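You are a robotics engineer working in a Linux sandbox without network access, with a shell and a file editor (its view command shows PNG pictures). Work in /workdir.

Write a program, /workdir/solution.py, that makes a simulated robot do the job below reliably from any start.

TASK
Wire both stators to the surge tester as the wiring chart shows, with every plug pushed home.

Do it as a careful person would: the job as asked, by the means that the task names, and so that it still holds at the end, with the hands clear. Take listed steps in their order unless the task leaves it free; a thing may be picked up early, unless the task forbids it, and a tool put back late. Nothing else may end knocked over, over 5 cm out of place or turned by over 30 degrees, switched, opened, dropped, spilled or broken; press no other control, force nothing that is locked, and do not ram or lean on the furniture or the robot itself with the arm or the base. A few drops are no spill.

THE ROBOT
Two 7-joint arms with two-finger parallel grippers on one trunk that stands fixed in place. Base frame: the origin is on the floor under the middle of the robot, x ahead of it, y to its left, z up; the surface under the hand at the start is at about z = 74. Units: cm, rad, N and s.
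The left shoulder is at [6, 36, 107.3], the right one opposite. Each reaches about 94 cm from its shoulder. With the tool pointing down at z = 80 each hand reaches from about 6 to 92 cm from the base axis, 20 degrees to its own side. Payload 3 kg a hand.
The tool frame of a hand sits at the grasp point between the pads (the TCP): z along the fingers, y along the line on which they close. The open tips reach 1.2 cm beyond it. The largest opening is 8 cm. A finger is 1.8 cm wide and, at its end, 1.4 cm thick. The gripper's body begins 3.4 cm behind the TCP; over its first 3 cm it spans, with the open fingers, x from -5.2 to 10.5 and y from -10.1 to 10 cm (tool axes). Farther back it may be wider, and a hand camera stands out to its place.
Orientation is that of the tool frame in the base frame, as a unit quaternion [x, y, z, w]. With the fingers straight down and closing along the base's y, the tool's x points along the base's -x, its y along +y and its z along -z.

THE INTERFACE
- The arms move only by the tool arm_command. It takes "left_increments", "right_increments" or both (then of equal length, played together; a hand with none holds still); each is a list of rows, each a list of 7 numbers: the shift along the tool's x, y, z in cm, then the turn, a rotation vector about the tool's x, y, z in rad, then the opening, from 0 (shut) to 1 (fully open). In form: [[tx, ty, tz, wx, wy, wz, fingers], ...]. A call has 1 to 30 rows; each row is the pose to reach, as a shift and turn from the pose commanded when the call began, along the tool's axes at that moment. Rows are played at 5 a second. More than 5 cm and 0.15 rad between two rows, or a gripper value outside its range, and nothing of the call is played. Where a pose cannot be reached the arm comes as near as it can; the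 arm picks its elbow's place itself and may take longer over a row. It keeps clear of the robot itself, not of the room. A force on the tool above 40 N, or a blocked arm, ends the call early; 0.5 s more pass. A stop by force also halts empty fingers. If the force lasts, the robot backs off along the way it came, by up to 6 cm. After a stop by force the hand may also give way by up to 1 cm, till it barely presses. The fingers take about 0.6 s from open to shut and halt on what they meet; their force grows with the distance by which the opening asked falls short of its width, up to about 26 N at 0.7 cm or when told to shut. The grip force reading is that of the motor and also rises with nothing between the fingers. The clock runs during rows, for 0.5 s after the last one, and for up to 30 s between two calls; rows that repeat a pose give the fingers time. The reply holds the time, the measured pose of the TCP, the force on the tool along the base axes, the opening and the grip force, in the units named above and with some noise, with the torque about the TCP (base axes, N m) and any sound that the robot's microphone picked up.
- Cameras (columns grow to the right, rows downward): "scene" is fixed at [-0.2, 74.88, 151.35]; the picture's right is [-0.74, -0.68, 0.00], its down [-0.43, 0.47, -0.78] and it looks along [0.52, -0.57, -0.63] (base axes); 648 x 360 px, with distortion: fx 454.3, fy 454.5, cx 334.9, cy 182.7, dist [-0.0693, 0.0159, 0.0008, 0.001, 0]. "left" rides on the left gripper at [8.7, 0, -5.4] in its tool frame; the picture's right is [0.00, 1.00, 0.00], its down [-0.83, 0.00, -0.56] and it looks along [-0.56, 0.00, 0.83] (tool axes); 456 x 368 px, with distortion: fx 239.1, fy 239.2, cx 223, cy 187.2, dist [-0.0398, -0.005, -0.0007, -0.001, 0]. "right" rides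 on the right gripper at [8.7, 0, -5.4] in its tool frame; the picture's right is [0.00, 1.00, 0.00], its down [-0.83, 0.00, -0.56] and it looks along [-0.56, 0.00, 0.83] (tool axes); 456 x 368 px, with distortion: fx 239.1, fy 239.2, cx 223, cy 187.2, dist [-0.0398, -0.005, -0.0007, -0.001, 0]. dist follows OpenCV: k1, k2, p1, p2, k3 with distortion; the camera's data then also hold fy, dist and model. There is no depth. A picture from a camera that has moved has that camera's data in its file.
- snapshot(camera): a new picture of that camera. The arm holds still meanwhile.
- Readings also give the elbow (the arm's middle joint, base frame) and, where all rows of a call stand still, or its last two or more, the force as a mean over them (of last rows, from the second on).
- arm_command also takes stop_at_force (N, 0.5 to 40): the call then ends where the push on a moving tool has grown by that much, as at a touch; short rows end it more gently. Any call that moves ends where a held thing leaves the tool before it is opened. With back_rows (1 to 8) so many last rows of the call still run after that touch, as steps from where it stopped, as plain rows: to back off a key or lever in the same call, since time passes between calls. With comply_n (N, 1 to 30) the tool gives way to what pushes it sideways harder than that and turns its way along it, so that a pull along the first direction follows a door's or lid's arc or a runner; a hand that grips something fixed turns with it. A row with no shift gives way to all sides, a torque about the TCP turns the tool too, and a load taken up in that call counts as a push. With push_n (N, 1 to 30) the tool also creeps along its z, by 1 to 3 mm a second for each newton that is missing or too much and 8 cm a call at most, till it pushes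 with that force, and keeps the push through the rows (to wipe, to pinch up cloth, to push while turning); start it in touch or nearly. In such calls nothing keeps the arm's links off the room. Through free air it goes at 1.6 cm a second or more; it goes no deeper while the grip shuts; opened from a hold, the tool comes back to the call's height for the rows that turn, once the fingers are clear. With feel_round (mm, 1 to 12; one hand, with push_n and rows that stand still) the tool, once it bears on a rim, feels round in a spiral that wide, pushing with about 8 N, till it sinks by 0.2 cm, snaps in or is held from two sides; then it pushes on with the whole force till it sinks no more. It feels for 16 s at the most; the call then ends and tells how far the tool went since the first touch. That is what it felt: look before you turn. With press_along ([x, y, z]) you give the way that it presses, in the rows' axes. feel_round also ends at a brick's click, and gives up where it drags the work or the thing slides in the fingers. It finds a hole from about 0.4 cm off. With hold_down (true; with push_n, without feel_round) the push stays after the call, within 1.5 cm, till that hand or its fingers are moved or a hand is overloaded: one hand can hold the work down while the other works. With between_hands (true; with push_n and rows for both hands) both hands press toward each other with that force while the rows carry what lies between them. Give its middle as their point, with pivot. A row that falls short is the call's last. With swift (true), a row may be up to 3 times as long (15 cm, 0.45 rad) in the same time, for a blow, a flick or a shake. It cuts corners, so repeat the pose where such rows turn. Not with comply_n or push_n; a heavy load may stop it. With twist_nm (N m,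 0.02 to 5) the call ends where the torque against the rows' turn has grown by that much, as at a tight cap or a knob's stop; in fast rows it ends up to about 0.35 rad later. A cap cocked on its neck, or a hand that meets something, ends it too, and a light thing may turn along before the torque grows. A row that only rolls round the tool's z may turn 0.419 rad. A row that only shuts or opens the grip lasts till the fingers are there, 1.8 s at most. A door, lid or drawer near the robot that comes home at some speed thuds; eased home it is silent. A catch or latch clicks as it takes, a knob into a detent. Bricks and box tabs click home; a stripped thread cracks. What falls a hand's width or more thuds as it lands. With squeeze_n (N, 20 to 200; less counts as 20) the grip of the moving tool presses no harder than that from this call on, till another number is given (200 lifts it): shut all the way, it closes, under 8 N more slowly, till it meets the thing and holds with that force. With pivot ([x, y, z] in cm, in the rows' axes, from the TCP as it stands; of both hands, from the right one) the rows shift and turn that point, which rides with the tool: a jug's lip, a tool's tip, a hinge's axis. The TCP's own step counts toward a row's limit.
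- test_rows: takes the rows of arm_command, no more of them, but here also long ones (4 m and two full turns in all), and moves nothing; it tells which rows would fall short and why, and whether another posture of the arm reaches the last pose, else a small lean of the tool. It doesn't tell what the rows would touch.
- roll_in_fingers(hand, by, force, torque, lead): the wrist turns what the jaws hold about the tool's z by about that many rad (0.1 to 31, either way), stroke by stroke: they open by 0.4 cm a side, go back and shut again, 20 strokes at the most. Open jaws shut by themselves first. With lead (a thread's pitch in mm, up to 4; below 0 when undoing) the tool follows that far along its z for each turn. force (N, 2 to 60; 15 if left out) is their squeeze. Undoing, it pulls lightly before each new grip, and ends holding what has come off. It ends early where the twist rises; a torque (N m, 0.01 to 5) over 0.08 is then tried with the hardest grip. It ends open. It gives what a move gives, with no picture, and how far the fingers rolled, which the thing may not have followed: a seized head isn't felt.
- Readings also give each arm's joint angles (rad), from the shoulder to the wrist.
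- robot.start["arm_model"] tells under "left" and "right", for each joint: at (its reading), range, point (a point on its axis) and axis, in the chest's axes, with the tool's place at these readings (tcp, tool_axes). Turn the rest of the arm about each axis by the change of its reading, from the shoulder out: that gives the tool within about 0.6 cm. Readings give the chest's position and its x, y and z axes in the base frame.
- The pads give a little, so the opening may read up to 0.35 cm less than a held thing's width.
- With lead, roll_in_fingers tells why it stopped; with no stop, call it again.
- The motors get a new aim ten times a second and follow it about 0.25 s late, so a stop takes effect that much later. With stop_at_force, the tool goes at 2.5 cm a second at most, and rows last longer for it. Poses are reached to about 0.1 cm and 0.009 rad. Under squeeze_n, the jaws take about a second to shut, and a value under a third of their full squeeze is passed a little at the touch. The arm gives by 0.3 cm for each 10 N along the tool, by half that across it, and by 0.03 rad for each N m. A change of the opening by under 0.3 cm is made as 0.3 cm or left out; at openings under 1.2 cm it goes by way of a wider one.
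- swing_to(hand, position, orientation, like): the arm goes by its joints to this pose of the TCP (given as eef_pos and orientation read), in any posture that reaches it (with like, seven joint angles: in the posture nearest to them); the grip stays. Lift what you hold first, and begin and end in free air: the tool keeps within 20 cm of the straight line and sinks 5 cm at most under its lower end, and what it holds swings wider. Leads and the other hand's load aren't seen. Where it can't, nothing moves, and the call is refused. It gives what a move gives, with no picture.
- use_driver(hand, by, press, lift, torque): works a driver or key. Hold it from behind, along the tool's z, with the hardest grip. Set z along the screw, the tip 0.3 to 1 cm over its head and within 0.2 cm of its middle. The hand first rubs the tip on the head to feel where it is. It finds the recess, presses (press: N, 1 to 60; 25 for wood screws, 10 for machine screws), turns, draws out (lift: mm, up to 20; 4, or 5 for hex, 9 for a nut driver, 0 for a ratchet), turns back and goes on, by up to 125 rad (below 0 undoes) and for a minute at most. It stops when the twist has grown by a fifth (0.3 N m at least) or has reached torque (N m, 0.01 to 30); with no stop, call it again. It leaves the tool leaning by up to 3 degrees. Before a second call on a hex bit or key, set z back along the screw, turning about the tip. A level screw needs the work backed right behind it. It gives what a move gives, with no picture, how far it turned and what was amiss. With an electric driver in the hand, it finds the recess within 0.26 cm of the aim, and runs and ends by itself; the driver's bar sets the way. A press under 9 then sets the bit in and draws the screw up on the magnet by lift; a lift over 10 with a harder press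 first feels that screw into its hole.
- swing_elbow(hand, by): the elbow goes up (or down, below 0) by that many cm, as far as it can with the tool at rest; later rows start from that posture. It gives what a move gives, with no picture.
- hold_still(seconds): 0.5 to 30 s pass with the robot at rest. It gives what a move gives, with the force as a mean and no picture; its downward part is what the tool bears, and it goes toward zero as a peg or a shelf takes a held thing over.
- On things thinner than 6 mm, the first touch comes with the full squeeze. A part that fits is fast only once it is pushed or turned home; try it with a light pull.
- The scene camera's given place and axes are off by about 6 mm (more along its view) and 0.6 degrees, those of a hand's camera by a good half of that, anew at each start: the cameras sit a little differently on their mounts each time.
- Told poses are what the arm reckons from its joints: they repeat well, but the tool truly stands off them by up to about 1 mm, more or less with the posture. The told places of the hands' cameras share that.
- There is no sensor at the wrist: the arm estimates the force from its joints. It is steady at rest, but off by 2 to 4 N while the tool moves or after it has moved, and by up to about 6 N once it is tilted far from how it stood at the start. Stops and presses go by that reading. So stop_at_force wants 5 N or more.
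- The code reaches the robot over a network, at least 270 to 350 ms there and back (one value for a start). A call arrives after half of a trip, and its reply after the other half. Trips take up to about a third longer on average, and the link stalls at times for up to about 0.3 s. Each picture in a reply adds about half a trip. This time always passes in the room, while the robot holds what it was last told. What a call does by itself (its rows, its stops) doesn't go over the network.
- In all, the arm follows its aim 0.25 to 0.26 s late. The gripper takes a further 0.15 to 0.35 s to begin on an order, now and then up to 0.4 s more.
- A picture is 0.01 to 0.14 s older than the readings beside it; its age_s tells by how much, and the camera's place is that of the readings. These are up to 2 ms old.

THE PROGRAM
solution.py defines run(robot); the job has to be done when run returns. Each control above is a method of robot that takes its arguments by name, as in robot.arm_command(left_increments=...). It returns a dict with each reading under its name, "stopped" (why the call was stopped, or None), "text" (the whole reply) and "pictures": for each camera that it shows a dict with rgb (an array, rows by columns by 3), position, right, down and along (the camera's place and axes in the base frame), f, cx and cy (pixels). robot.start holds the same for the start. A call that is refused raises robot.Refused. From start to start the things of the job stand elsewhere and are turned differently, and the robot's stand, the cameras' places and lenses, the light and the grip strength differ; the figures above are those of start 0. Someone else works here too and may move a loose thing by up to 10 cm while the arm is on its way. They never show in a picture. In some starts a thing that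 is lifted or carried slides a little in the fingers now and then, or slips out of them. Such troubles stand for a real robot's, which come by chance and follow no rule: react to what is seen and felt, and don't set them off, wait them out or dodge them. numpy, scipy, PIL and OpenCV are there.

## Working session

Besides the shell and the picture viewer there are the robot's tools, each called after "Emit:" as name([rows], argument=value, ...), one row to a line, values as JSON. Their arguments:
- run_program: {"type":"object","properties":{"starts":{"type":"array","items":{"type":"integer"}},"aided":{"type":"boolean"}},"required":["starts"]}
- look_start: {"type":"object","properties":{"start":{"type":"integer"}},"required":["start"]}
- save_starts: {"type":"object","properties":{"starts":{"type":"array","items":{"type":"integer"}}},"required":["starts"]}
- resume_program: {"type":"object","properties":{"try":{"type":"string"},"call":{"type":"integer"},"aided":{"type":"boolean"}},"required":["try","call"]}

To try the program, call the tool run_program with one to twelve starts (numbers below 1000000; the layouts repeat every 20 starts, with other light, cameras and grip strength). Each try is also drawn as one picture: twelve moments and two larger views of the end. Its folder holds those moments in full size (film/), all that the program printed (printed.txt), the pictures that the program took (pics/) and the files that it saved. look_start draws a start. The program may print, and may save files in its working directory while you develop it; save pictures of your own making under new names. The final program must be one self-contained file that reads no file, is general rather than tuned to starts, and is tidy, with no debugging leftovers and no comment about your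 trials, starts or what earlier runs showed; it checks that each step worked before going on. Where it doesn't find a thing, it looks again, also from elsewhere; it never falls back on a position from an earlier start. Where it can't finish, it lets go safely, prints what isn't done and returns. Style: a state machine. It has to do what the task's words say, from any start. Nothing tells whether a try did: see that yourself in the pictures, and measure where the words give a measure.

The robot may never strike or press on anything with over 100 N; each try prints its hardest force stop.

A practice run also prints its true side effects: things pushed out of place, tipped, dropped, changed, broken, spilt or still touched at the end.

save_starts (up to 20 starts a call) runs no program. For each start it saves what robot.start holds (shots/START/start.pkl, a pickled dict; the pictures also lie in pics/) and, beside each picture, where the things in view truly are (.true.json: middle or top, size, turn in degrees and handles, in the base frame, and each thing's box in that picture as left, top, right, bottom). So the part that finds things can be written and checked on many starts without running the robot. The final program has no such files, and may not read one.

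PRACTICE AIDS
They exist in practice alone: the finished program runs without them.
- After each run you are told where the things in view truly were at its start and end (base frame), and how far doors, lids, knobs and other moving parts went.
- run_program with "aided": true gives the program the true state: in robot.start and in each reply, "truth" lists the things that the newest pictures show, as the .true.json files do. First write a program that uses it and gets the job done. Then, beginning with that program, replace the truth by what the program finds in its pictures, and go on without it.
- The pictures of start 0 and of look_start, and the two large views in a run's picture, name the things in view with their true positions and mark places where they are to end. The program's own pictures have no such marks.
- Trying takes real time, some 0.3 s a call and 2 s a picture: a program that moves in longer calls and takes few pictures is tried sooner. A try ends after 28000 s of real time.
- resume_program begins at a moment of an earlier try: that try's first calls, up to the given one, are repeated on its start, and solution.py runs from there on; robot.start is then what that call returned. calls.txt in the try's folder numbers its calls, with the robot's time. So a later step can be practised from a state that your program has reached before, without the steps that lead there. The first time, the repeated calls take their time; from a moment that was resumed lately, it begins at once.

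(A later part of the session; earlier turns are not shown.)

```bash
cd /workdir/dev; sed -n 1,420p parts/70_job.py
```

```text
# ---------------------------------------------------------------- the job

LEAN = 26
UPRIGHT = pointing(180, LEAN)
# Where a hand holds a plug for plugging in, in the tool's axes.
HELD = Plug([-0.1, 0, 1.0], UPRIGHT.T @ axes_along(-UP, heading(0)))
HAND_OVER = np.array([58.0, 0.0, 100.3])
LEAD_DROP = 38.7
HOVER = np.array([-0.8, 0.0, 2.2])
HOME_DEPTH = 1.8
ROCKING = np.outer(np.interp(np.arange(1, 19), (0, 5, 14, 18), (0, -0.3, 0.24, 0)), heading(0))
# Places to look for leads from, counted from the middle of the tester's row with y toward the hand's own side.
LOOKOUTS = ((-6, 24, 100), (-16, 24, 91), (0, 25, 91), (-8, 38, 94), (-20, 12, 100), (6, 26, 102))
# Spots round a socket that lie on its deck, with x toward the deck's wider side.
DECK_SPOTS = ((1.35, 0), (1.1, 0.8), (1.1, -0.8), (0.5, 1.1), (0.5, -1.1), (-0.9, 0.8), (-0.9, -0.8), (-1.15, 0))
MOST_FAILURES = 20
COUNTER, TUG = 15, 3


class GiveUp(Exception):
    """The job can't go on."""


def plugging_pose(held, tip):
    """The tool's pose that stands a held plug upright with its tip at a place."""
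    axes = turn(np.cross(UPRIGHT @ held.axis, -UP)) @ UPRIGHT
    return tip - axes @ held.tip, axes


def sits_near(held, shift, degrees):
    """Whether a plug sits in the fingers about where it is wanted."""
    return np.abs(held.middle - HELD.middle).max() < shift and held.axis @ HELD.axis > np.cos(np.radians(degrees))


def ends_of(link):
    return [("tester", link[0]), ("fixture", link[1])]


class Job:
    """The state machine: each state is a method that returns the next one.

    A link is a line of the chart: tester socket, fixture socket and colour. lifter is the hand that holds a plug as it
    lay; held tells for each hand that holds a plug upright how it sits there, or None if it must be taken anew."""

    def __init__(self, robot):
        self.arms = Arms(robot)
        self.rows, self.white, self.overview = {}, {}, {}
        self.chart, self.wiring = None, []
        self.filled = {}
        self.link, self.lifter, self.held = None, None, {}
        self.failures, self.missed = 0, []

    def run(self, state):
        while state:
            try:
                state = state()
            except Interrupted as reason:
                self.note_failure(reason)
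                state = self.take_stock if self.wiring else self.survey

    def note_failure(self, reason):
        self.failures += 1
        if self.failures > MOST_FAILURES:
            raise GiveUp(str(reason))

    # ------------------------------------------------------------ what is known

    @property
    def to_do(self):
        return [link for link in self.wiring if not all(end in self.filled for end in ends_of(link))]

    @property
    def colour(self):
        return self.link[2]

    @property
    def holder(self):
        return self.lifter or next(iter(self.held))

    def socket(self, hand, end):
        return socket_places(end[0], self.rows[hand][end[0]])[end[1]]

    def beside(self, hand, offset):
        """A place counted from the middle of the tester's row, with y toward the hand's own side."""
        return np.r_[self.rows[hand]["tester"][:2], 0] + np.multiply(offset, (1, SIDE[hand], 1))

    def over_leads(self, hand, lookout=LOOKOUTS[0]):
        return self.beside(hand, lookout), pointing(-90 * SIDE[hand], 28)

    def obstacles(self, hand):
        return Obstacles(self.rows[hand], self.chart, self.filled)

    def holds(self, hand):
        return self.arms.opening[hand] == 0 and self.arms.width(hand) > 0.15

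    def take_stock(self):
        """Choose the next step by what the hands still hold."""
        self.arms.wait(0.5)
        self.held = {hand: plug for hand, plug in self.held.items() if self.holds(hand)}
        if self.lifter and not self.holds(self.lifter):
            self.lifter = None
        holders = [hand for hand in HANDS if hand in self.held or hand == self.lifter]
        for hand in HANDS:
            if self.holds(hand) and hand not in holders:
                self.arms.grip(hand, 2.4)
        if self.link and any(end in self.filled for end in ends_of(self.link)):
            return self.plug_in if any(self.held.values()) else self.unplug
        if len(holders) == 2:
            return self.hand_over if self.lifter else self.bring_down
        return self.hang_up if holders else self.choose_lead

    # ------------------------------------------------------------ getting to know the bench

    def survey(self):
        for hand in HANDS:
            self.arms.opening[hand] = 8
            self.arms.move(**{OTHER[hand]: [(np.array([46, -42 * SIDE[hand], 112]), pointing(90 * SIDE[hand], 28))]})
            self.measure_rows(hand)
        return self.study_chart

    def measure_rows(self, hand):
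        """Find both rows of sockets with a hand's camera, and from several sides learn how the camera sits."""
        side = SIDE[hand]
        for place in ((52, -3, 104), (60, -10, 104), (46, 8, 106), (64, 10, 108), (46, -16, 106)):
            self.arms.move(**{hand: [(np.array(place, float), pointing(-170 * side, 30))]})
            view = self.arms.look(hand)
            found = {row: search_row(view, row) for row in SOCKETS}
            if min(fit for _, fit in found.values()) > 0.74:
                break
        else:
            raise Interrupted("the sockets were not found")
        rows = {row: pose for row, (pose, _) in found.items()}
        middle, sightings = (rows["tester"][:3] + rows["fixture"][:3]) / 2 * (1, 1, 0), []
        stations = [None, ((-5, 7, 89), 180, 30), ((-5, -7, 89), 180, 30), ((-3, 0, 95), 135, 52), ((0, 3, 94), 80, 10),
                    ((0, 0, 93), 25, 10)]
        for station in stations:
            if station:
                offset, yaw, lean = station
                self.arms.move(**{hand: [(middle + np.multiply(offset, (1, side, 1)), pointing(-yaw * side, lean))]})
                view = self.arms.look(hand)
            sightings += [(view, row, find_rings(view, row, rows[row], 1.1)) for row in SOCKETS]
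            self.arms.mount_error[hand], rows, misfit = calibrate(sightings, rows)
        self.arms.move(**{hand: [(middle + (0, 8 * side, 104), pointing(-60 * side, 20))]})
        if misfit > 0.6 or sum(len(rings) for _, _, rings in sightings) < 30:
            raise Interrupted("the sockets could not be measured")
        self.rows[hand], self.white[hand] = rows, white_level(sightings[0][0], rows["tester"])

    def study_chart(self):
        for offset, lean in (((-2, 33, 106), 68), ((0, 27, 104), 76), ((-6, 38, 112), 60), ((0, 12, 112), 60)):
            self.arms.move(left=[(self.beside("left", offset), pointing(180, lean))], right=[self.over_leads("right")])
            view = self.arms.look("left")
            self.chart, fit = find_chart(view, self.white["left"])
            self.wiring = read_chart(view, self.white["left"], self.chart) if fit > 0.45 else []
            if self.wiring:
                return self.choose_lead
        raise Interrupted("the chart could not be read")

    # ------------------------------------------------------------ taking a lead from the table

    def lying_plugs(self, view, colour, centre, half):
        obstacles = self.obstacles(view.hand)
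        return [plug for plug in find_lying(view, self.white[view.hand], colour, centre, half)
                if not obstacles.hides(plug.middle, view)]

    def plan_grasp(self, view, colour, plug):
        return plan_grasp(view, self.white[view.hand], colour, plug, self.obstacles(view.hand), self.missed)

    def options(self, view):
        """The ways to take one of the wanted leads in a picture: cost, link and grasp.

        The chart's order costs least, but of leads that cross, the one on top goes first."""
        links = {link[2]: link for link in reversed(self.to_do)}
        found = [(colour, grasp, *free_part(view, self.white[view.hand], colour, plug)) for colour in links
                 for plug in self.lying_plugs(view, colour, view.at_height(view.centre, TABLE_Z), 32)
                 if (grasp := self.plan_grasp(view, colour, plug))]
        for colour, grasp, length, crossing in found:
            rank = min(self.to_do.index(links[name]) for name, _, _, others in found if colour in others)
            covered = max(free for name, _, free, _ in found if name in crossing) - length
            doubt = max(0.7 - grasp.plug.support, 0)
            yield 1.5 * rank + 0.3 * grasp.cost + 0.5 * covered + 60 * doubt, links[colour], grasp

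    def choose_lead(self):
        self.arms.rise(94)
        if self.arms.pop_heard or not self.to_do:
            return self.inspect
        self.link = next((link for link in self.to_do if any(end in self.filled for end in ends_of(link))), None)
        if self.link:
            return self.unplug
        self.arms.opening = {hand: 0.5 for hand in HANDS}
        for lookout in LOOKOUTS:
            self.arms.move(**{hand: [self.over_leads(hand, lookout)] for hand in HANDS})
            views = {hand: self.arms.look(hand) for hand in HANDS}
            self.overview = views if lookout is LOOKOUTS[0] else self.overview
            options = [option for view in views.values() for option in self.options(view)]
            if options:
                _, self.link, grasp = min(options, key=lambda option: option[0])
                return lambda: self.pick_up(grasp)
        raise GiveUp("no lead was found")

    def pick_up(self, planned):
        hand, (position, axes) = planned.hand, planned.pose
        self.arms.opening[hand] = planned.opening
        self.arms.move(**{hand: [(np.r_[position[:2], 94], axes), (position + 6 * UP, axes)]})
        view = self.arms.look(hand)
        plugs = self.lying_plugs(view, self.colour, planned.plug.middle, 4)
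        plug = min(plugs, key=lambda plug: np.linalg.norm(plug.middle - planned.plug.middle), default=None)
        grasp = plug and np.linalg.norm(plug.middle - planned.plug.middle) < 1.8 and self.plan_grasp(view, self.colour, plug)
        if grasp:
            position, axes = grasp.pose
            self.arms.opening[hand] = grasp.opening
            self.arms.move(step=2, **{hand: [(position + 5 * UP, axes), (position + 1.8 * UP, axes)]})
            self.arms.creep(hand, [grasp.pose], 10, 0.3)
            self.arms.grip(hand, 0)
            if self.holds(hand) and grasp.fits(self.arms.width(hand)):
                self.lifter = None if grasp.on_cord else hand
                return (lambda: self.draw_back(hand)) if grasp.on_cord else self.hang_up
            self.arms.grip(hand, grasp.opening)
        self.missed.append(position)
        self.note_failure("a lead could not be picked up")
        return self.choose_lead

    def draw_back(self, hand):
        """Draw a cord back along the table, so that its plug comes away from what it lay against."""
        position, axes = self.arms.pose(hand)
        end = position + drawing_back(axes)
        self.arms.creep(hand, [(position + 1.2 * UP, axes), (end + 1.2 * UP, axes), (end + 0.6 * UP, axes)], 10)
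        self.arms.grip(hand, 1.3)
        self.missed.append(position)
        self.note_failure("a plug could not be brought into the open")
        return self.choose_lead

    def lay_down(self):
        """Lay the held lead out along the emptiest strip of the table on its hand's side."""
        hand = self.holder
        view, yaw = self.overview[hand], -90 * SIDE[hand]
        leads = any_lead(view.rgb, self.white[hand])
        x = min(range(-18, 1, 3), key=lambda x: view.sample(level_grid(self.beside(hand, (x, 32, TABLE_Z)), 4, 12, 0.2), leads).sum())
        path = [(self.beside(hand, (x, y, z)), pointing(yaw, lean)) for y, z, lean in ((20, 125, -40), (44, 118, -20), (37, 97, 0), (26, 81, 0))]
        self.arms.move(step=3, **{hand: path, OTHER[hand]: [self.over_leads(OTHER[hand])]})
        self.arms.feel(hand, -5 * UP, 6, 0.25)
        self.arms.grip(hand, 7)
        self.lifter, self.held = None, {}
        return self.choose_lead

    # ------------------------------------------------------------ getting both plugs upright into the hands

    def hang_up(self):
        """Raise the held end of the lead until the other plug hangs free in front of the other hand."""
        holder = self.holder
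        taker, side = OTHER[holder], SIDE[holder]
        position, axes = self.arms.pose(holder)
        self.arms.opening[taker] = 7
        self.arms.rise(94, [taker])
        if self.lifter:
            top = HAND_OVER + (0, 2 * side, LEAD_DROP)
            outward = np.r_[min(position[0], 70), position[1], 0] + 4 * axes[:, 0] * (1, 1, 0)
            path = [(top, pointing(-90 * side, -80))]
            if position[2] < 110:
                path[:0] = [(position + 8 * UP, axes), (outward + 102 * UP, axes), (outward + 122 * UP, pointing(-90 * side, -40))]
            near = HAND_OVER + (0, side, 0)
        else:
            path = [(np.r_[position[:2], max(position[2], 118)], axes), (HAND_OVER + (0, 2 * side, 31), UPRIGHT)]
            near = HAND_OVER + UP
        waiting = HAND_OVER + (-15, -22 * side, 9), pointing(160 * side, 45)
        self.arms.move(step=3.2, **{holder: path, taker: [waiting]})
        return lambda: self.take_hanging(taker, near)

    def watch(self, hand, near):
        """The hanging plug, seen from two sides once it has stopped swinging. None if it doesn't show."""
        white, side = self.white[hand], SIDE[hand]
        for place in (near, near + (-4, 0, 8), near + (4, -8 * side, 0), near + (-4, 8 * side, -3)):
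            watching = place + (-13, 3 * side, 3), pointing(180, 60)
            self.arms.move(**{hand: [watching]})
            last, missed = None, 0
            while missed < 8 and self.holds(OTHER[hand]):
                view = self.arms.look(hand)
                plug = find_hanging(view, white, self.colour, place, 12)
                if plug and last and np.linalg.norm(view.project(plug.middle) - view.project(last.middle)) < 2.5:
                    self.arms.move(step=3, **{hand: [(plug.middle + (-8, 7 * side, -1), pointing(180 - 25 * side, 50))]})
                    closer = self.arms.look(hand)
                    second = find_hanging(closer, white, self.colour, plug.middle, 5)
                    located = second and locate([view, closer], white, self.colour, [plug, second])
                    if located and located.support > 0.8 - 0.05 * missed:
                        return located
                    watching = plug.middle + (-13, 3 * side, 3), pointing(180, 60)
                    self.arms.move(**{hand: [watching]})
                    plug, missed = None, missed + 1
                missed += 1 if plug or last else 4
                self.arms.wait(0.5 + 0.3 * missed)
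                last = plug
        return None

    def take_hanging(self, hand, near, tries=0, turns=0):
        """Take the hanging plug upright. One whose cord is bent toward the hand's camera is first turned round."""
        holder = OTHER[hand]
        plug = tries < 6 and self.watch(hand, near)
        if plug and pitch_of(plug, facing_of(plug)) < -9:
            position, axes = self.arms.pose(holder)
            self.arms.move(**{holder: [(position, turn(np.radians(60) * SIDE[holder] * (-1) ** turns * UP) @ axes)]})
            plug, turns = self.watch(hand, plug.middle), turns + 1
        if not plug:
            self.note_failure("the hanging plug could not be taken")
            return self.lay_down if self.holds(holder) else self.take_stock
        if self.grip_hanging(hand, plug):
            return self.take_stock
        self.note_failure("the hanging plug could not be gripped")
        return lambda: self.take_hanging(hand, plug.middle, tries + 1, turns)

    def grip_hanging(self, hand, plug):
        """Grip a hanging plug, coming from the hand's own side so that the cord passes inside its camera.

        Tells whether it sits well; if not, the hand pulls a bent cord straight, lets go and draws back."""
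        facing = facing_of(plug)
        pitch = np.clip(pitch_of(plug, facing), -2, 40)
        aside = np.clip(1.2 - 4 * SIDE[hand] * plug.axis @ facing[:, 1], 0.5, 2)
        sag = min(2 * (plug.axis @ facing[:, 1]) ** 2, 0.5)
        bend = np.degrees(np.arccos(-plug.axis[2]))

        def at(x, y, z=0):
            axes = facing @ pointing(180, LEAN + pitch)
            return plug.middle - axes @ HELD.middle + facing @ (x, y * SIDE[hand], z - sag), axes

        self.arms.move(step=3, **{hand: [at(-3.7, 7), at(-3, aside + 0.3), at(0, aside)]})
        for _ in range(3):
            seen = find_hanging(self.arms.look(hand), self.white[hand], self.colour, plug.middle, 5, plug.axes)
            error = (seen.middle - plug.middle) @ facing * (1, 1, 0) if seen else np.zeros(3)
            plug = Plug(plug.middle + facing @ error, plug.axes)
            if abs(error[0]) > 0.25 or abs(error[1]) > 1.5:
                self.arms.move(step=1, **{hand: [at(0, aside)]})
            self.arms.grip(hand, 0)
            flat = 1.02 < self.arms.width(hand) <= 1.21
            held = self.holds(hand) and self.measure_held(self.arms.look(hand), HELD)
            if flat and held and sits_near(held, 0.45, 7):
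                self.held[hand] = held
                return True
            if bend > 18 and self.holds(hand):
                pitch = -0.3 * pitch
                self.arms.move(step=1, **{hand: [at(0, aside)]})
                self.tug(hand, 1.5 + bend / 18)
                break
            self.arms.grip(hand, 7)
            if not (flat and held):
                break
            gripped = held.carried_by(*self.arms.pose(hand))
            plug.middle = gripped.middle - aside * SIDE[hand] * facing[:, 1] + sag * UP
            pitch = max(pitch_of(gripped, facing), -2)
            self.arms.move(step=1, **{hand: [at(0, aside)]})
        self.arms.move(step=3, **{hand: [at(-3, aside), at(-4, 5), at(-11, 5, 1)]})
        return False

    def tug(self, hand, by):
        """Pull the bends out of the hanging cord, gently, and let its plug go."""
        self.arms.feel(hand, -by * UP, 5, 0.25)
        self.arms.grip(hand, 7)

    def measure_held(self, view, guess, tip_height=None):
        """The plug between a hand's fingers, in the tool's axes. None if it doesn't show.

        tip_height is where the pin's tip is known to be, from a touch."""
        pose, share = self.arms.pose(view.hand), colour_share(view.rgb, self.white[view.hand], self.colour)

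        def fit(start):
            if tip_height is not None:
                start = Plug(start.middle + (tip_height - start.tip[2]) * UP, start.axes)
            return fit_plug([view], [share], start, [0.6, 0.06, 0.6 if tip_height is None else 0.002, 0.015, 0.15, 0.15])

        fits = []
        for slide, pivot in ((0, 0), (-0.6, 0), (0.6, 0), (0, -0.15), (0, 0.15), (0, -0.3), (0, 0.3)):
            axis = turn([0, pivot, 0]) @ (guess.axis * (1, 0, 1))
            fits.append(fit(Plug(guess.middle * (1, 0, 1) + slide * axis, axes_along(axis, (1, 0, 0))).carried_by(*pose)))
        plug = max(fits, key=lambda plug: plug.support)
        if tip_height is not None:
            plug = fit(plug)
        return plug.seen_from(*pose) if plug.support > 0.45 else None

    def hand_over(self):
        """The hand that picked the lead up brings its end beneath the other hand and lets it hang."""
        giver, holder, side = self.lifter, OTHER[self.lifter], SIDE[self.lifter]

        def at(x, y, z):
            return HAND_OVER + (x, y * side, z)

        raised, lowered = pointing(-90 * side, -80), pointing(180, 72)
        rolling = axes_along([0.45, -0.5 * side, -0.74], [1, side, 0])
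        self.arms.move(step=3, **{
            holder: [(at(*place), UPRIGHT) for place in ((-4, -5, 10), (-5, -6, 17), (-3, -7, 20), (0, -7, 22), (0, -5, 25), (0, -2, 31))],
            giver: [(at(0, 9, 32.7), raised), (at(0, 13, 20), raised), (at(-2, 13, 14), raised), (at(-6, 10, 11.2), rolling),
                    (at(-7, 6, 8.3), lowered), (at(-5, 4, 4.3), lowered),
                    (at(-5, 5, 3), turn((-np.radians(COUNTER) * side, 0, 0)) @ lowered)]})
        self.tug(giver, TUG)
        self.lifter = None
        return lambda: self.take_hanging(giver, at(0, 1, 1))

    def bring_down(self):
        """Bring the two hands, each with its plug, side by side, feeling whether the cord has caught on one of them."""
        def at(y, **heights):
            return {hand: [(HAND_OVER + (0, y * SIDE[hand], z), UPRIGHT)] for hand, z in heights.items()}

        lower, upper = sorted(HANDS, key=lambda hand: self.arms.pose(hand)[0][2])
        if self.arms.pose(upper)[0][2] > 115:
            self.arms.move(step=3, **at(8.5, **{lower: 2, upper: 18}))
            try:
                self.arms.move(step=0.5, guard=8, **at(12.5, **{lower: 6, upper: 8}))
            except Touched:
                self.note_failure("the cord caught on a hand")
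                self.held = {hand: None for hand in HANDS}
        return self.plug_in if all(self.held.values()) else self.let_hang

    def let_hang(self):
        """A hand whose plug sits badly goes beneath the other one and lets the plug hang, to take it anew."""
        hand = next(hand for hand in HANDS if self.held[hand] is None)
        holder, side = OTHER[hand], SIDE[hand]

        def at(x, y, z):
            return HAND_OVER + (x, y * side, z), UPRIGHT

        self.arms.rise(94)
        self.arms.move(step=3, **{hand: [at(0, 11.5, 7), at(0, 8.5, 2), at(0, 2, 3)], holder: [at(0, -11.5, 7), at(0, -8.5, 18), at(0, -2, 31)]})
```

```bash
cd /workdir/dev; sed -n 420,640p parts/70_job.py; cat debug.py
```

```text
        self.arms.move(step=3, **{hand: [at(0, 11.5, 7), at(0, 8.5, 2), at(0, 2, 3)], holder: [at(0, -11.5, 7), at(0, -8.5, 18), at(0, -2, 31)]})
        self.tug(hand, TUG)
        del self.held[hand]
        self.arms.move(step=3, **{hand: [at(-3, 2, 1), at(-4, 6, 1), at(-11, 6, 4)]})
        return lambda: self.take_hanging(hand, HAND_OVER + UP)

    # ------------------------------------------------------------ plugging in

    def hand_for(self, end):
        """The hand that serves an end of the lead, so that the hands needn't cross and the slack falls outward."""
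        tester, fixture = (self.socket("left", end) for end in ends_of(self.link))
        leftward = tester[1] - fixture[1]
        if abs(leftward) < 3:
            leftward = self.rows["left"]["tester"][1] - tester[1]
        hand = "left" if leftward > 0 else "right"
        reaches = min(spare_reach(hand, *plugging_pose(HELD, tester + rise * UP)) for rise in (-HOME_DEPTH, 12)) > 2
        return hand if reaches == (end[0] == "tester") else OTHER[hand]

    def approach(self, hand, end, height, step):
        """Bring a hand's plug over a socket. The other hand, if it holds the lead too, keeps to its own side."""
        socket = self.socket(hand, end)
        places = {hand: socket + HOVER * (1, 1, 0) + height * UP, OTHER[hand]: socket + (-2, -23 * SIDE[hand], 11)}
        self.arms.move(step=step, **{hand: [plugging_pose(plug, places[hand])] for hand, plug in self.held.items()})

    def plug_in(self):
        end = next(end for end in ends_of(self.link) if end not in self.filled)
        hand = self.hand_for(end) if len(self.held) == 2 else self.holder
        self.approach(hand, end, 12, 3.5)
        self.follow_row(self.arms.look(hand), end[0], anywhere=True)
        self.approach(hand, end, HOVER[2], 3)
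        if not self.push_home(hand, end):
            self.note_failure("a plug would not go in")
            self.held[hand] = None
            return self.take_stock
        self.filled[end] = self.colour
        self.arms.grip(hand, 2.4)
        del self.held[hand]
        if self.link not in self.to_do:
            self.link, self.failures = None, 0
        return lambda: self.withdraw(hand, self.arms.pose(hand))

    def withdraw(self, hand, start, tries=0):
        """Draw the empty hand out from among the cords. If a loop has caught on it, slacken that and slip out of it."""
        (position, axes), side = start, SIDE[hand]
        path = [(position - 4 * axes[:, 2], axes), (position + (-9, 3 * side, 19), axes), (position + (-10, 24 * side, 24), axes)]
        height = self.arms.pose(hand)[0][2]
        if self.arms.creep(hand, [pose for pose in path[:-1] if pose[0][2] > height] + path[-1:], 9, 1.6):
            return self.take_stock
        self.note_failure("a cord caught on a hand")
        self.slip_out(hand, tries)
        return lambda: self.withdraw(hand, start, tries + 1)

    def slip_out(self, hand, tries):
        """Point the fingers the way that a caught loop pulls, a little differently at each try, and back out of it."""
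        position, axes = self.arms.pose(hand)
        pull = unit(self.arms.force(hand) - 2 * UP)
        way = unit(pull + 0.4 * min(tries, 1) * heading(2.4 * tries))
        axes = turn(np.cross(UPRIGHT[:, 2], way)) @ UPRIGHT
        self.arms.move(step=1.5, **{hand: [(position + 3 * pull, axes)]})
        self.arms.creep(hand, [(position - 8 * axes[:, 2], axes)], 9, 1)

    def follow_row(self, view, row, anywhere=False):
        """Put a row's pose right by its empty rings in a picture. With anywhere, also if it has been moved far."""
        def sighted(pose):
            rings = find_rings(view, row, pose, 1.0, 0.85)
            return pose, {k: view.at_height(pixel, pose[2]) for k, pixel in rings.items() if (row, k) not in self.filled}

        known = self.rows[view.hand][row].copy()
        pose, rings = sighted(known)
        if anywhere and len(rings) < sum((row, k) not in self.filled for k in range(8)):
            elsewhere, others = sighted(search_row(view, row)[0] * (1, 1, 0, 1) + known * (0, 0, 1, 0))
            if len(others) > max(len(rings), 3) and np.linalg.norm(elsewhere - known) > 1:
                pose, rings = elsewhere, others
        if rings:
            change = fit_row(row, pose, rings) - known
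            for hand in HANDS if np.linalg.norm(change) > 0.25 else [view.hand]:
                self.rows[hand][row] = self.rows[hand][row] + change

    def tip(self, hand):
        return self.held[hand].carried_by(*self.arms.pose(hand)).tip

    def aim(self, hand, place):
        """Stand the held plug upright with its tip over a place, as nearly as the arm can."""
        for _ in range(3):
            self.arms.move(step=1, **{hand: [plugging_pose(self.held[hand], place)]})
            if np.linalg.norm((self.tip(hand) - place)[:2]) < 0.06:
                break

    def survey_socket(self, hand, end):
        """From just over a socket: its place, and the points round it at which cords show."""
        view = self.arms.look(hand)
        self.follow_row(view, end[0])
        socket = self.socket(hand, end)
        return socket, cords_around(view, self.white[hand], socket, ring_tint(*end))

    def touch_deck(self, hand, end, cords):
        """Learn how the plug sits in the fingers by touching the deck with its pin, at a free spot by the socket."""
        socket = self.socket(hand, end)
        facing = turn((self.rows[hand][end[0]][3] + (0 if end[0] == "tester" else np.pi)) * UP)
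        spots = sorted((socket + facing @ (*spot, 0) for spot in DECK_SPOTS), key=lambda spot: -min(distance_to(cords, spot), 0.7))
        rises = []
        for spot in (spots[0], next(spot for spot in spots if np.linalg.norm(spot - spots[0]) > 1.3)):
            if rises:
                self.arms.shift(hand, UP, 0.5)
            self.arms.move(step=1, **{hand: [plugging_pose(self.held[hand], spot + max(1.0, self.tip(hand)[2] - spot[2] - 1) * UP)]})
            if not self.arms.feel(hand, -2.4 * UP, 6, 0.14):
                return False
            rises.append(self.tip(hand)[2] - socket[2])
            if rises[-1] < 0.22:
                break
        held = self.held[hand]
        slid = Plug(held.middle + min(rises) * held.axis, held.axes)
        seen = self.measure_held(self.arms.look(hand), slid, socket[2] + rises[-1] - min(rises))
        likely = seen and np.linalg.norm(seen.tip - slid.tip) < 0.35
        self.held[hand] = seen if seen and seen.support > (0.55 if likely else 0.72) else slid
        self.arms.shift(hand, 0.9 * UP, 0.5)
        return sits_near(self.held[hand], 0.95, 12)

    def sweep(self, hand, end, reach):
        """Push the cords off a socket by leading the pin round it, just over the deck."""
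        (row, index), socket = end, self.socket(hand, end)
        facing = turn(self.rows[hand][row][3] * UP)
        left, right = (1.15 if (row, index + step) in self.filled else min(reach, 2.2) for step in (-1, 1))
        angles = np.radians(np.arange(0, 451, 30))
        ring = np.c_[np.cos(angles) * np.where(np.cos(angles) > 0, reach, 1.9),
                     np.sin(angles) * np.where(np.sin(angles) > 0, left, right), 0 * angles] @ facing.T
        self.aim(hand, socket + 0.7 * UP)
        self.aim(hand, socket + 0.14 * UP)
        self.arms.creep(hand, [plugging_pose(self.held[hand], socket + way + 0.14 * UP) for way in (*ring, ring[-1] / 3)], 7, 0.55)
        self.arms.shift(hand, 0.6 * UP, 0.5)

    def insert(self, hand, place):
        """Lower the pin at a place and push. Tells how deep it went and whether it snapped in."""
        self.aim(hand, place + 0.6 * UP)
        self.arms.feel(hand, -1.9 * UP, 7, 0.14)
        self.arms.press(hand, 12, 1.2)
        snapped, depth = self.arms.heard("snap"), place[2] - self.tip(hand)[2]
        for stroke in range(4 if depth > 0.5 else 0):
            self.arms.press(hand, 23, rocking=ROCKING if stroke in (1, 2) and not snapped else None)
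            last, depth = depth, place[2] - self.tip(hand)[2]
            snapped |= self.arms.heard("snap")
            if depth - last < 0.05 and (snapped or stroke):
                break
        self.arms.ease(hand)
        return depth, snapped

    def push_home(self, hand, end):
        """Put the held plug into the socket beneath it and push it home. Tells whether that worked."""
        offsets = ((0, 0), (0, 0), (-0.22, 0), (0.22, 0), (0, 0.2), (0, -0.2), (-0.42, 0), (0.42, 0))
        misses, reach = 0, 0
        for _ in offsets:
            socket, cords = self.survey_socket(hand, end)
            if not self.touch_deck(hand, end, cords):
                return False
            if reach or distance_to(cords, socket) < 1.25:
                self.sweep(hand, end, max(reach, 2))
            depth, snapped = self.insert(hand, socket + (*offsets[misses], 0))
            if snapped and depth > HOME_DEPTH - 0.12:
                return True
            self.pull_out(hand, depth + 1.6)
            self.arms.move(step=1, **{hand: [plugging_pose(self.held[hand], socket + HOVER)]})
            if depth > 0.5:
                reach = min(max(reach + 1, 2.5), 4.5)
            else:
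                misses += 1
        return False

    def pull_out(self, hand, by):
        heard_before = self.arms.pop_heard
        self.arms.shift(hand, by * UP, 0.5)
        self.arms.pop_heard = heard_before

    def unplug(self):
        """Pull the lead's one plugged end out again, to take its other end anew."""
        end = next(end for end in ends_of(self.link) if end in self.filled)
        hand = OTHER[self.holder] if self.held else self.hand_for(end)
        side, socket = SIDE[hand], self.socket(hand, end)
        position, axes = plugging_pose(HELD, socket - HOME_DEPTH * UP)
        self.arms.opening[hand] = 2.4
        self.arms.rise(94)
        self.arms.move(step=3, **{OTHER[hand]: [plugging_pose(HELD, socket + (-2, -23 * side, 11))]})
        self.arms.move(step=3, **{hand: [(position + (-8, 3 * side, 16), axes), (position - 6 * axes[:, 2], axes)]})
        self.arms.creep(hand, [(position, axes)], 8)
        self.arms.grip(hand, 0)
        if not 1.02 < self.arms.width(hand) < 1.7:
            self.arms.grip(hand, 2.4)
            self.arms.shift(hand, -6 * axes[:, 2], 2)
            raise Interrupted("a plug could not be pulled out")
        self.pull_out(hand, 4)
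        del self.filled[end]
        held = self.arms.width(hand) <= 1.21 and self.measure_held(self.arms.look(hand), HELD)
        self.held[hand] = held if held and sits_near(held, 0.45, 7) else None
        self.arms.rise(94)
        return self.take_stock

    # ------------------------------------------------------------ checking

    def inspect(self):
        """Look the plugs over from four sides, and count those that aren't in their sockets as still to do."""
        views = []
        for hand in HANDS:
            self.arms.opening[hand] = 7
            self.arms.move(**{OTHER[hand]: [self.over_leads(OTHER[hand], (-12, 32, 108))]})
            for offset, yaw in (((-2, 7, 96), -180), ((-9, 7, 96), 0)):
                self.arms.move(**{hand: [(self.beside(hand, offset), pointing(yaw * SIDE[hand], 0))]})
                views.append(self.arms.look(hand))
        self.arms.move(**{hand: [self.over_leads(hand, (-12, 32, 108))] for hand in HANDS})
        self.arms.pop_heard = False
        return self.choose_lead if self.to_do else None


def run(robot):
    job = Job(robot)
    try:
        job.run(job.survey)
    except GiveUp as reason:
        print("Not done:", reason)


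# ================= practice wrapper (not part of the final program) =================
import pickle, base64, time, traceback
np.set_printoptions(precision=2, suppress=True, linewidth=200)
LOG = open('log.txt', 'w')
class Spy:
    def __init__(s, r, n0=0):
        s.r, s.n, s.start, s.Refused, s.t, s.truth = r, n0, r.start, r.Refused, 0, []
    def __getattr__(s, name):
        def call(**k):
            out = getattr(s.r, name)(**k); s.n += 1; s.t = out.get('t', s.t)
            if 'truth' in out: s.truth = out['truth']
            if name == 'snapshot':
                s.last = 'c%03d_%s' % (s.n, k['camera']); p = out['pictures'][k['camera']]
                log('   pic', s.last)
            if out.get('stopped') and not (k.get('stop_at_force') in (6, 7) and 'changed by' in out['stopped']): log('   STOPPED', out['stopped'][:90], k.get('stop_at_force'))
            if 'heard:' in out.get('text', ''): log('   heard', out['text'].partition('heard:')[2][:40].strip().split('\n')[0])
            return out
        return call
def log(*a):
    print('%d %.0f' % (SPY.n, SPY.t), *a, file=LOG, flush=True)
def truth_near(p, d=3):
    c = [(np.linalg.norm(np.array(t['centre']) - p), t) for t in SPY.truth if 'tilt' in t and 'plug' in t['name']]
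    c = min(c, key=lambda x: x[0], default=None)
    return (c[1]['centre'], c[1]['tilt']) if c and c[0] < d else None
def show(p):
    return None if not p else '%s ax%s s%.2f' % (p.middle, p.axis, p.support)
def wrap(owner, name, after):
    f = owner[name] if isinstance(owner, dict) else getattr(owner, name)
    def g(*a, **k):
        out = f(*a, **k); after(out, *a, **k); return out
    g.__name__ = name
    owner.__setitem__(name, g) if isinstance(owner, dict) else setattr(owner, name, g)
G = globals()
wrap(G, 'find_hanging', lambda o, *a: log('   hanging', show(o), o and ('centre', o.at([0, 0, .4]), truth_near(o.middle))))
wrap(G, 'find_chart', lambda o, *a: log('   chart', o))
wrap(G, 'read_chart', lambda o, *a: log('   wiring', o))
wrap(G, 'free_part', lambda o, v, w, c, p: log('   free', v.hand, c, round(o[0]), o[1] - {c}, p.middle, '%.2f' % p.support) if o[0] < 42 else None)
wrap(G, 'fit_row', lambda o, r, p, rings: log('   row', r, sorted(rings), (o - p) * [1, 1, 1, 57]))
wrap(Job, 'measure_rows', lambda o, j, h: log('   rows', h, j.rows[h], j.arms.mount_error[h] * [1, 1, 1, 100, 100, 100], j.white[h]))
def _held(o, j, v, g, z=None):
    w = o and o.carried_by(*j.arms.pose(v.hand))
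    log('   held', v.hand, show(o), 'w', j.arms.width(v.hand), 'pinned' if z else '', o and ('centre', w.at([0, 0, .4]), 'tilt %.0f' % np.degrees(np.arccos(-w.axis[2])), truth_near(w.middle)))
wrap(Job, 'measure_held', _held)
wrap(Job, 'note_failure', lambda o, j, r: log('   FAILURE', str(r)[:100]))
def _shift(o, A, h, by, *a):
    if False: log('   shift', by, 'tip', JOB.tip(h) - getattr(SPY, 'socket', 0), 'F', A.force(h), truth_near(JOB.tip(h), 5))
wrap(Arms, 'shift', _shift)
def _move(o, A, step=0, guard=None, **paths):
    for h, path in paths.items():
        p, R = A.pose(h); e, a = p - path[-1][0], np.degrees(angle_between(R, path[-1][1]))
        if np.linalg.norm(e) > 0.5 or a > 2: log('   SHORT', h, e, '%.0f deg' % a, 'goal', path[-1][0], A.reading[h + '_joint angles'], A.reading['text'][:200].replace('\n', ' '))
wrap(Arms, 'move', _move)
wrap(Arms, 'feel', lambda o, A, h, by, *a: log('   feel', h, by, o, 'at', A.pose(h)[0], 'F', A.force(h), *(('tip', JOB.tip(h) - getattr(SPY, 'socket', 0), truth_near(JOB.tip(h), 5)) if JOB.held.get(h) else ())))
wrap(G, 'locate', lambda o, *a: log('   located', show(o), ('centre', o.at([0, 0, .4]), 'tilt %.0f' % np.degrees(np.arccos(-o.axis[2])), truth_near(o.middle))))
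wrap(Arms, 'grip', lambda o, A, h, w: log('   grip', h, w, '->', A.width(h), A.reading[h + '_grip_force'], A.pose(h)[0], 'F', A.force(h)))
wrap(Arms, 'press', lambda o, A, h, f, s=0, rocking=None: log('   press', f, 'rock' if rocking is not None else '', 'tip', JOB.tip(h) - getattr(SPY, 'socket', 0), 'F', A.force(h), truth_near(JOB.tip(h), 5)))
wrap(Job, 'survey_socket', lambda o, j, h, e: (setattr(SPY, 'socket', o[0]), log('   cords', h, e, o[0], len(o[1]), 'nearest %.2f' % distance_to(o[1], o[0]))))
wrap(Job, 'sweep', lambda o, j, h, e, r: log('   swept', r))
wrap(Job, 'insert', lambda o, j, h, p: log('   INSERT', j.link, 'miss', p - SPY.socket, 'depth %.2f' % o[0], o[1], 'F', j.arms.force(h), truth_near(j.tip(h) + 2.9 * UP, 2)))
wrap(Job, 'touch_deck', lambda o, j, h, s, c: log('   touched', o, show(j.held[h])))
STATES = {}
def spy_state(name):
    f = getattr(Job, name)
    def g(j, *a):
        d = {k: v for k, v in j.__dict__.items() if k not in ('arms', 'overview')}
        pack = lambda x: ({'_cls': type(x).__name__, **{k: pack(v) for k, v in x.__dict__.items()}} if isinstance(x, (Plug, Grasp)) else
                          {k: pack(v) for k, v in x.items()} if isinstance(x, dict) else tuple(map(pack, x)) if isinstance(x, tuple) else x)
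        STATES[SPY.n, name] = pickle.dumps((pack(d), pack(a), dict(j.arms.opening), j.arms.mount_error, {k: v for k, v in j.arms.reading.items() if k not in ('pictures', 'truth')}))
        pickle.dump(STATES, open('states.pkl', 'wb'))
        extra = (a[0].hand, 'back', int(a[0].on_cord), 'cost %.1f' % a[0].cost, a[0].pose[0], 'z', a[0].pose[1][:, 2]) if name == 'pick_up' else a[2:] if name == 'take_hanging' else ''
        log('STATE', name, j.link, *extra)
        if name == 'choose_lead' and len(j.filled) >= 2 * STOP_AFTER and j.to_do: raise GiveUp('practice stop')
        return f(j, *a)
    setattr(Job, name, g)
for n in STATE_NAMES: spy_state(n)
def unpack(x):
    if isinstance(x, dict) and '_cls' in x:
        o = object.__new__(G[x['_cls']]); o.__dict__.update({k: unpack(v) for k, v in x.items() if k != '_cls'}); return o
    return {k: unpack(v) for k, v in x.items()} if isinstance(x, dict) else tuple(map(unpack, x)) if isinstance(x, tuple) else x
_init = Job.__init__
def run(robot):
    global SPY, JOB
    SPY = Spy(robot); t0 = time.time()
    if RESUME:
        loaded = [(n, name, pickle.loads(base64.b64decode(blob))) for n, name, blob in RESUME]
        n, name, (d, a, opening, mount, reading) = min(loaded, key=lambda x: abs(x[2][4]['t'] - robot.start.get('t', 0)))
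        SPY.n = n; SPY.start = robot.start if 'left_eef_pos' in robot.start else reading
    JOB = job = Job(SPY); first = job.survey
    if RESUME:
        job.__dict__.update(unpack(d)); job.arms.opening, job.arms.mount_error = opening, mount
        first = lambda: getattr(job, name)(*unpack(a))
        if getattr(job, 'grasp', None): job.lifter = job.grasp.hand
        if 'FIRST' in G: first = G['FIRST'](job, n) or first
    try:
        job.run(first)
    except GiveUp as reason:
        print('Not done:', reason); log('GIVEUP', reason)
    except Exception:
        print(traceback.format_exc()[-900:]); log(traceback.format_exc())
    print('filled', len(job.filled), 'real', round(time.time() - t0))
```

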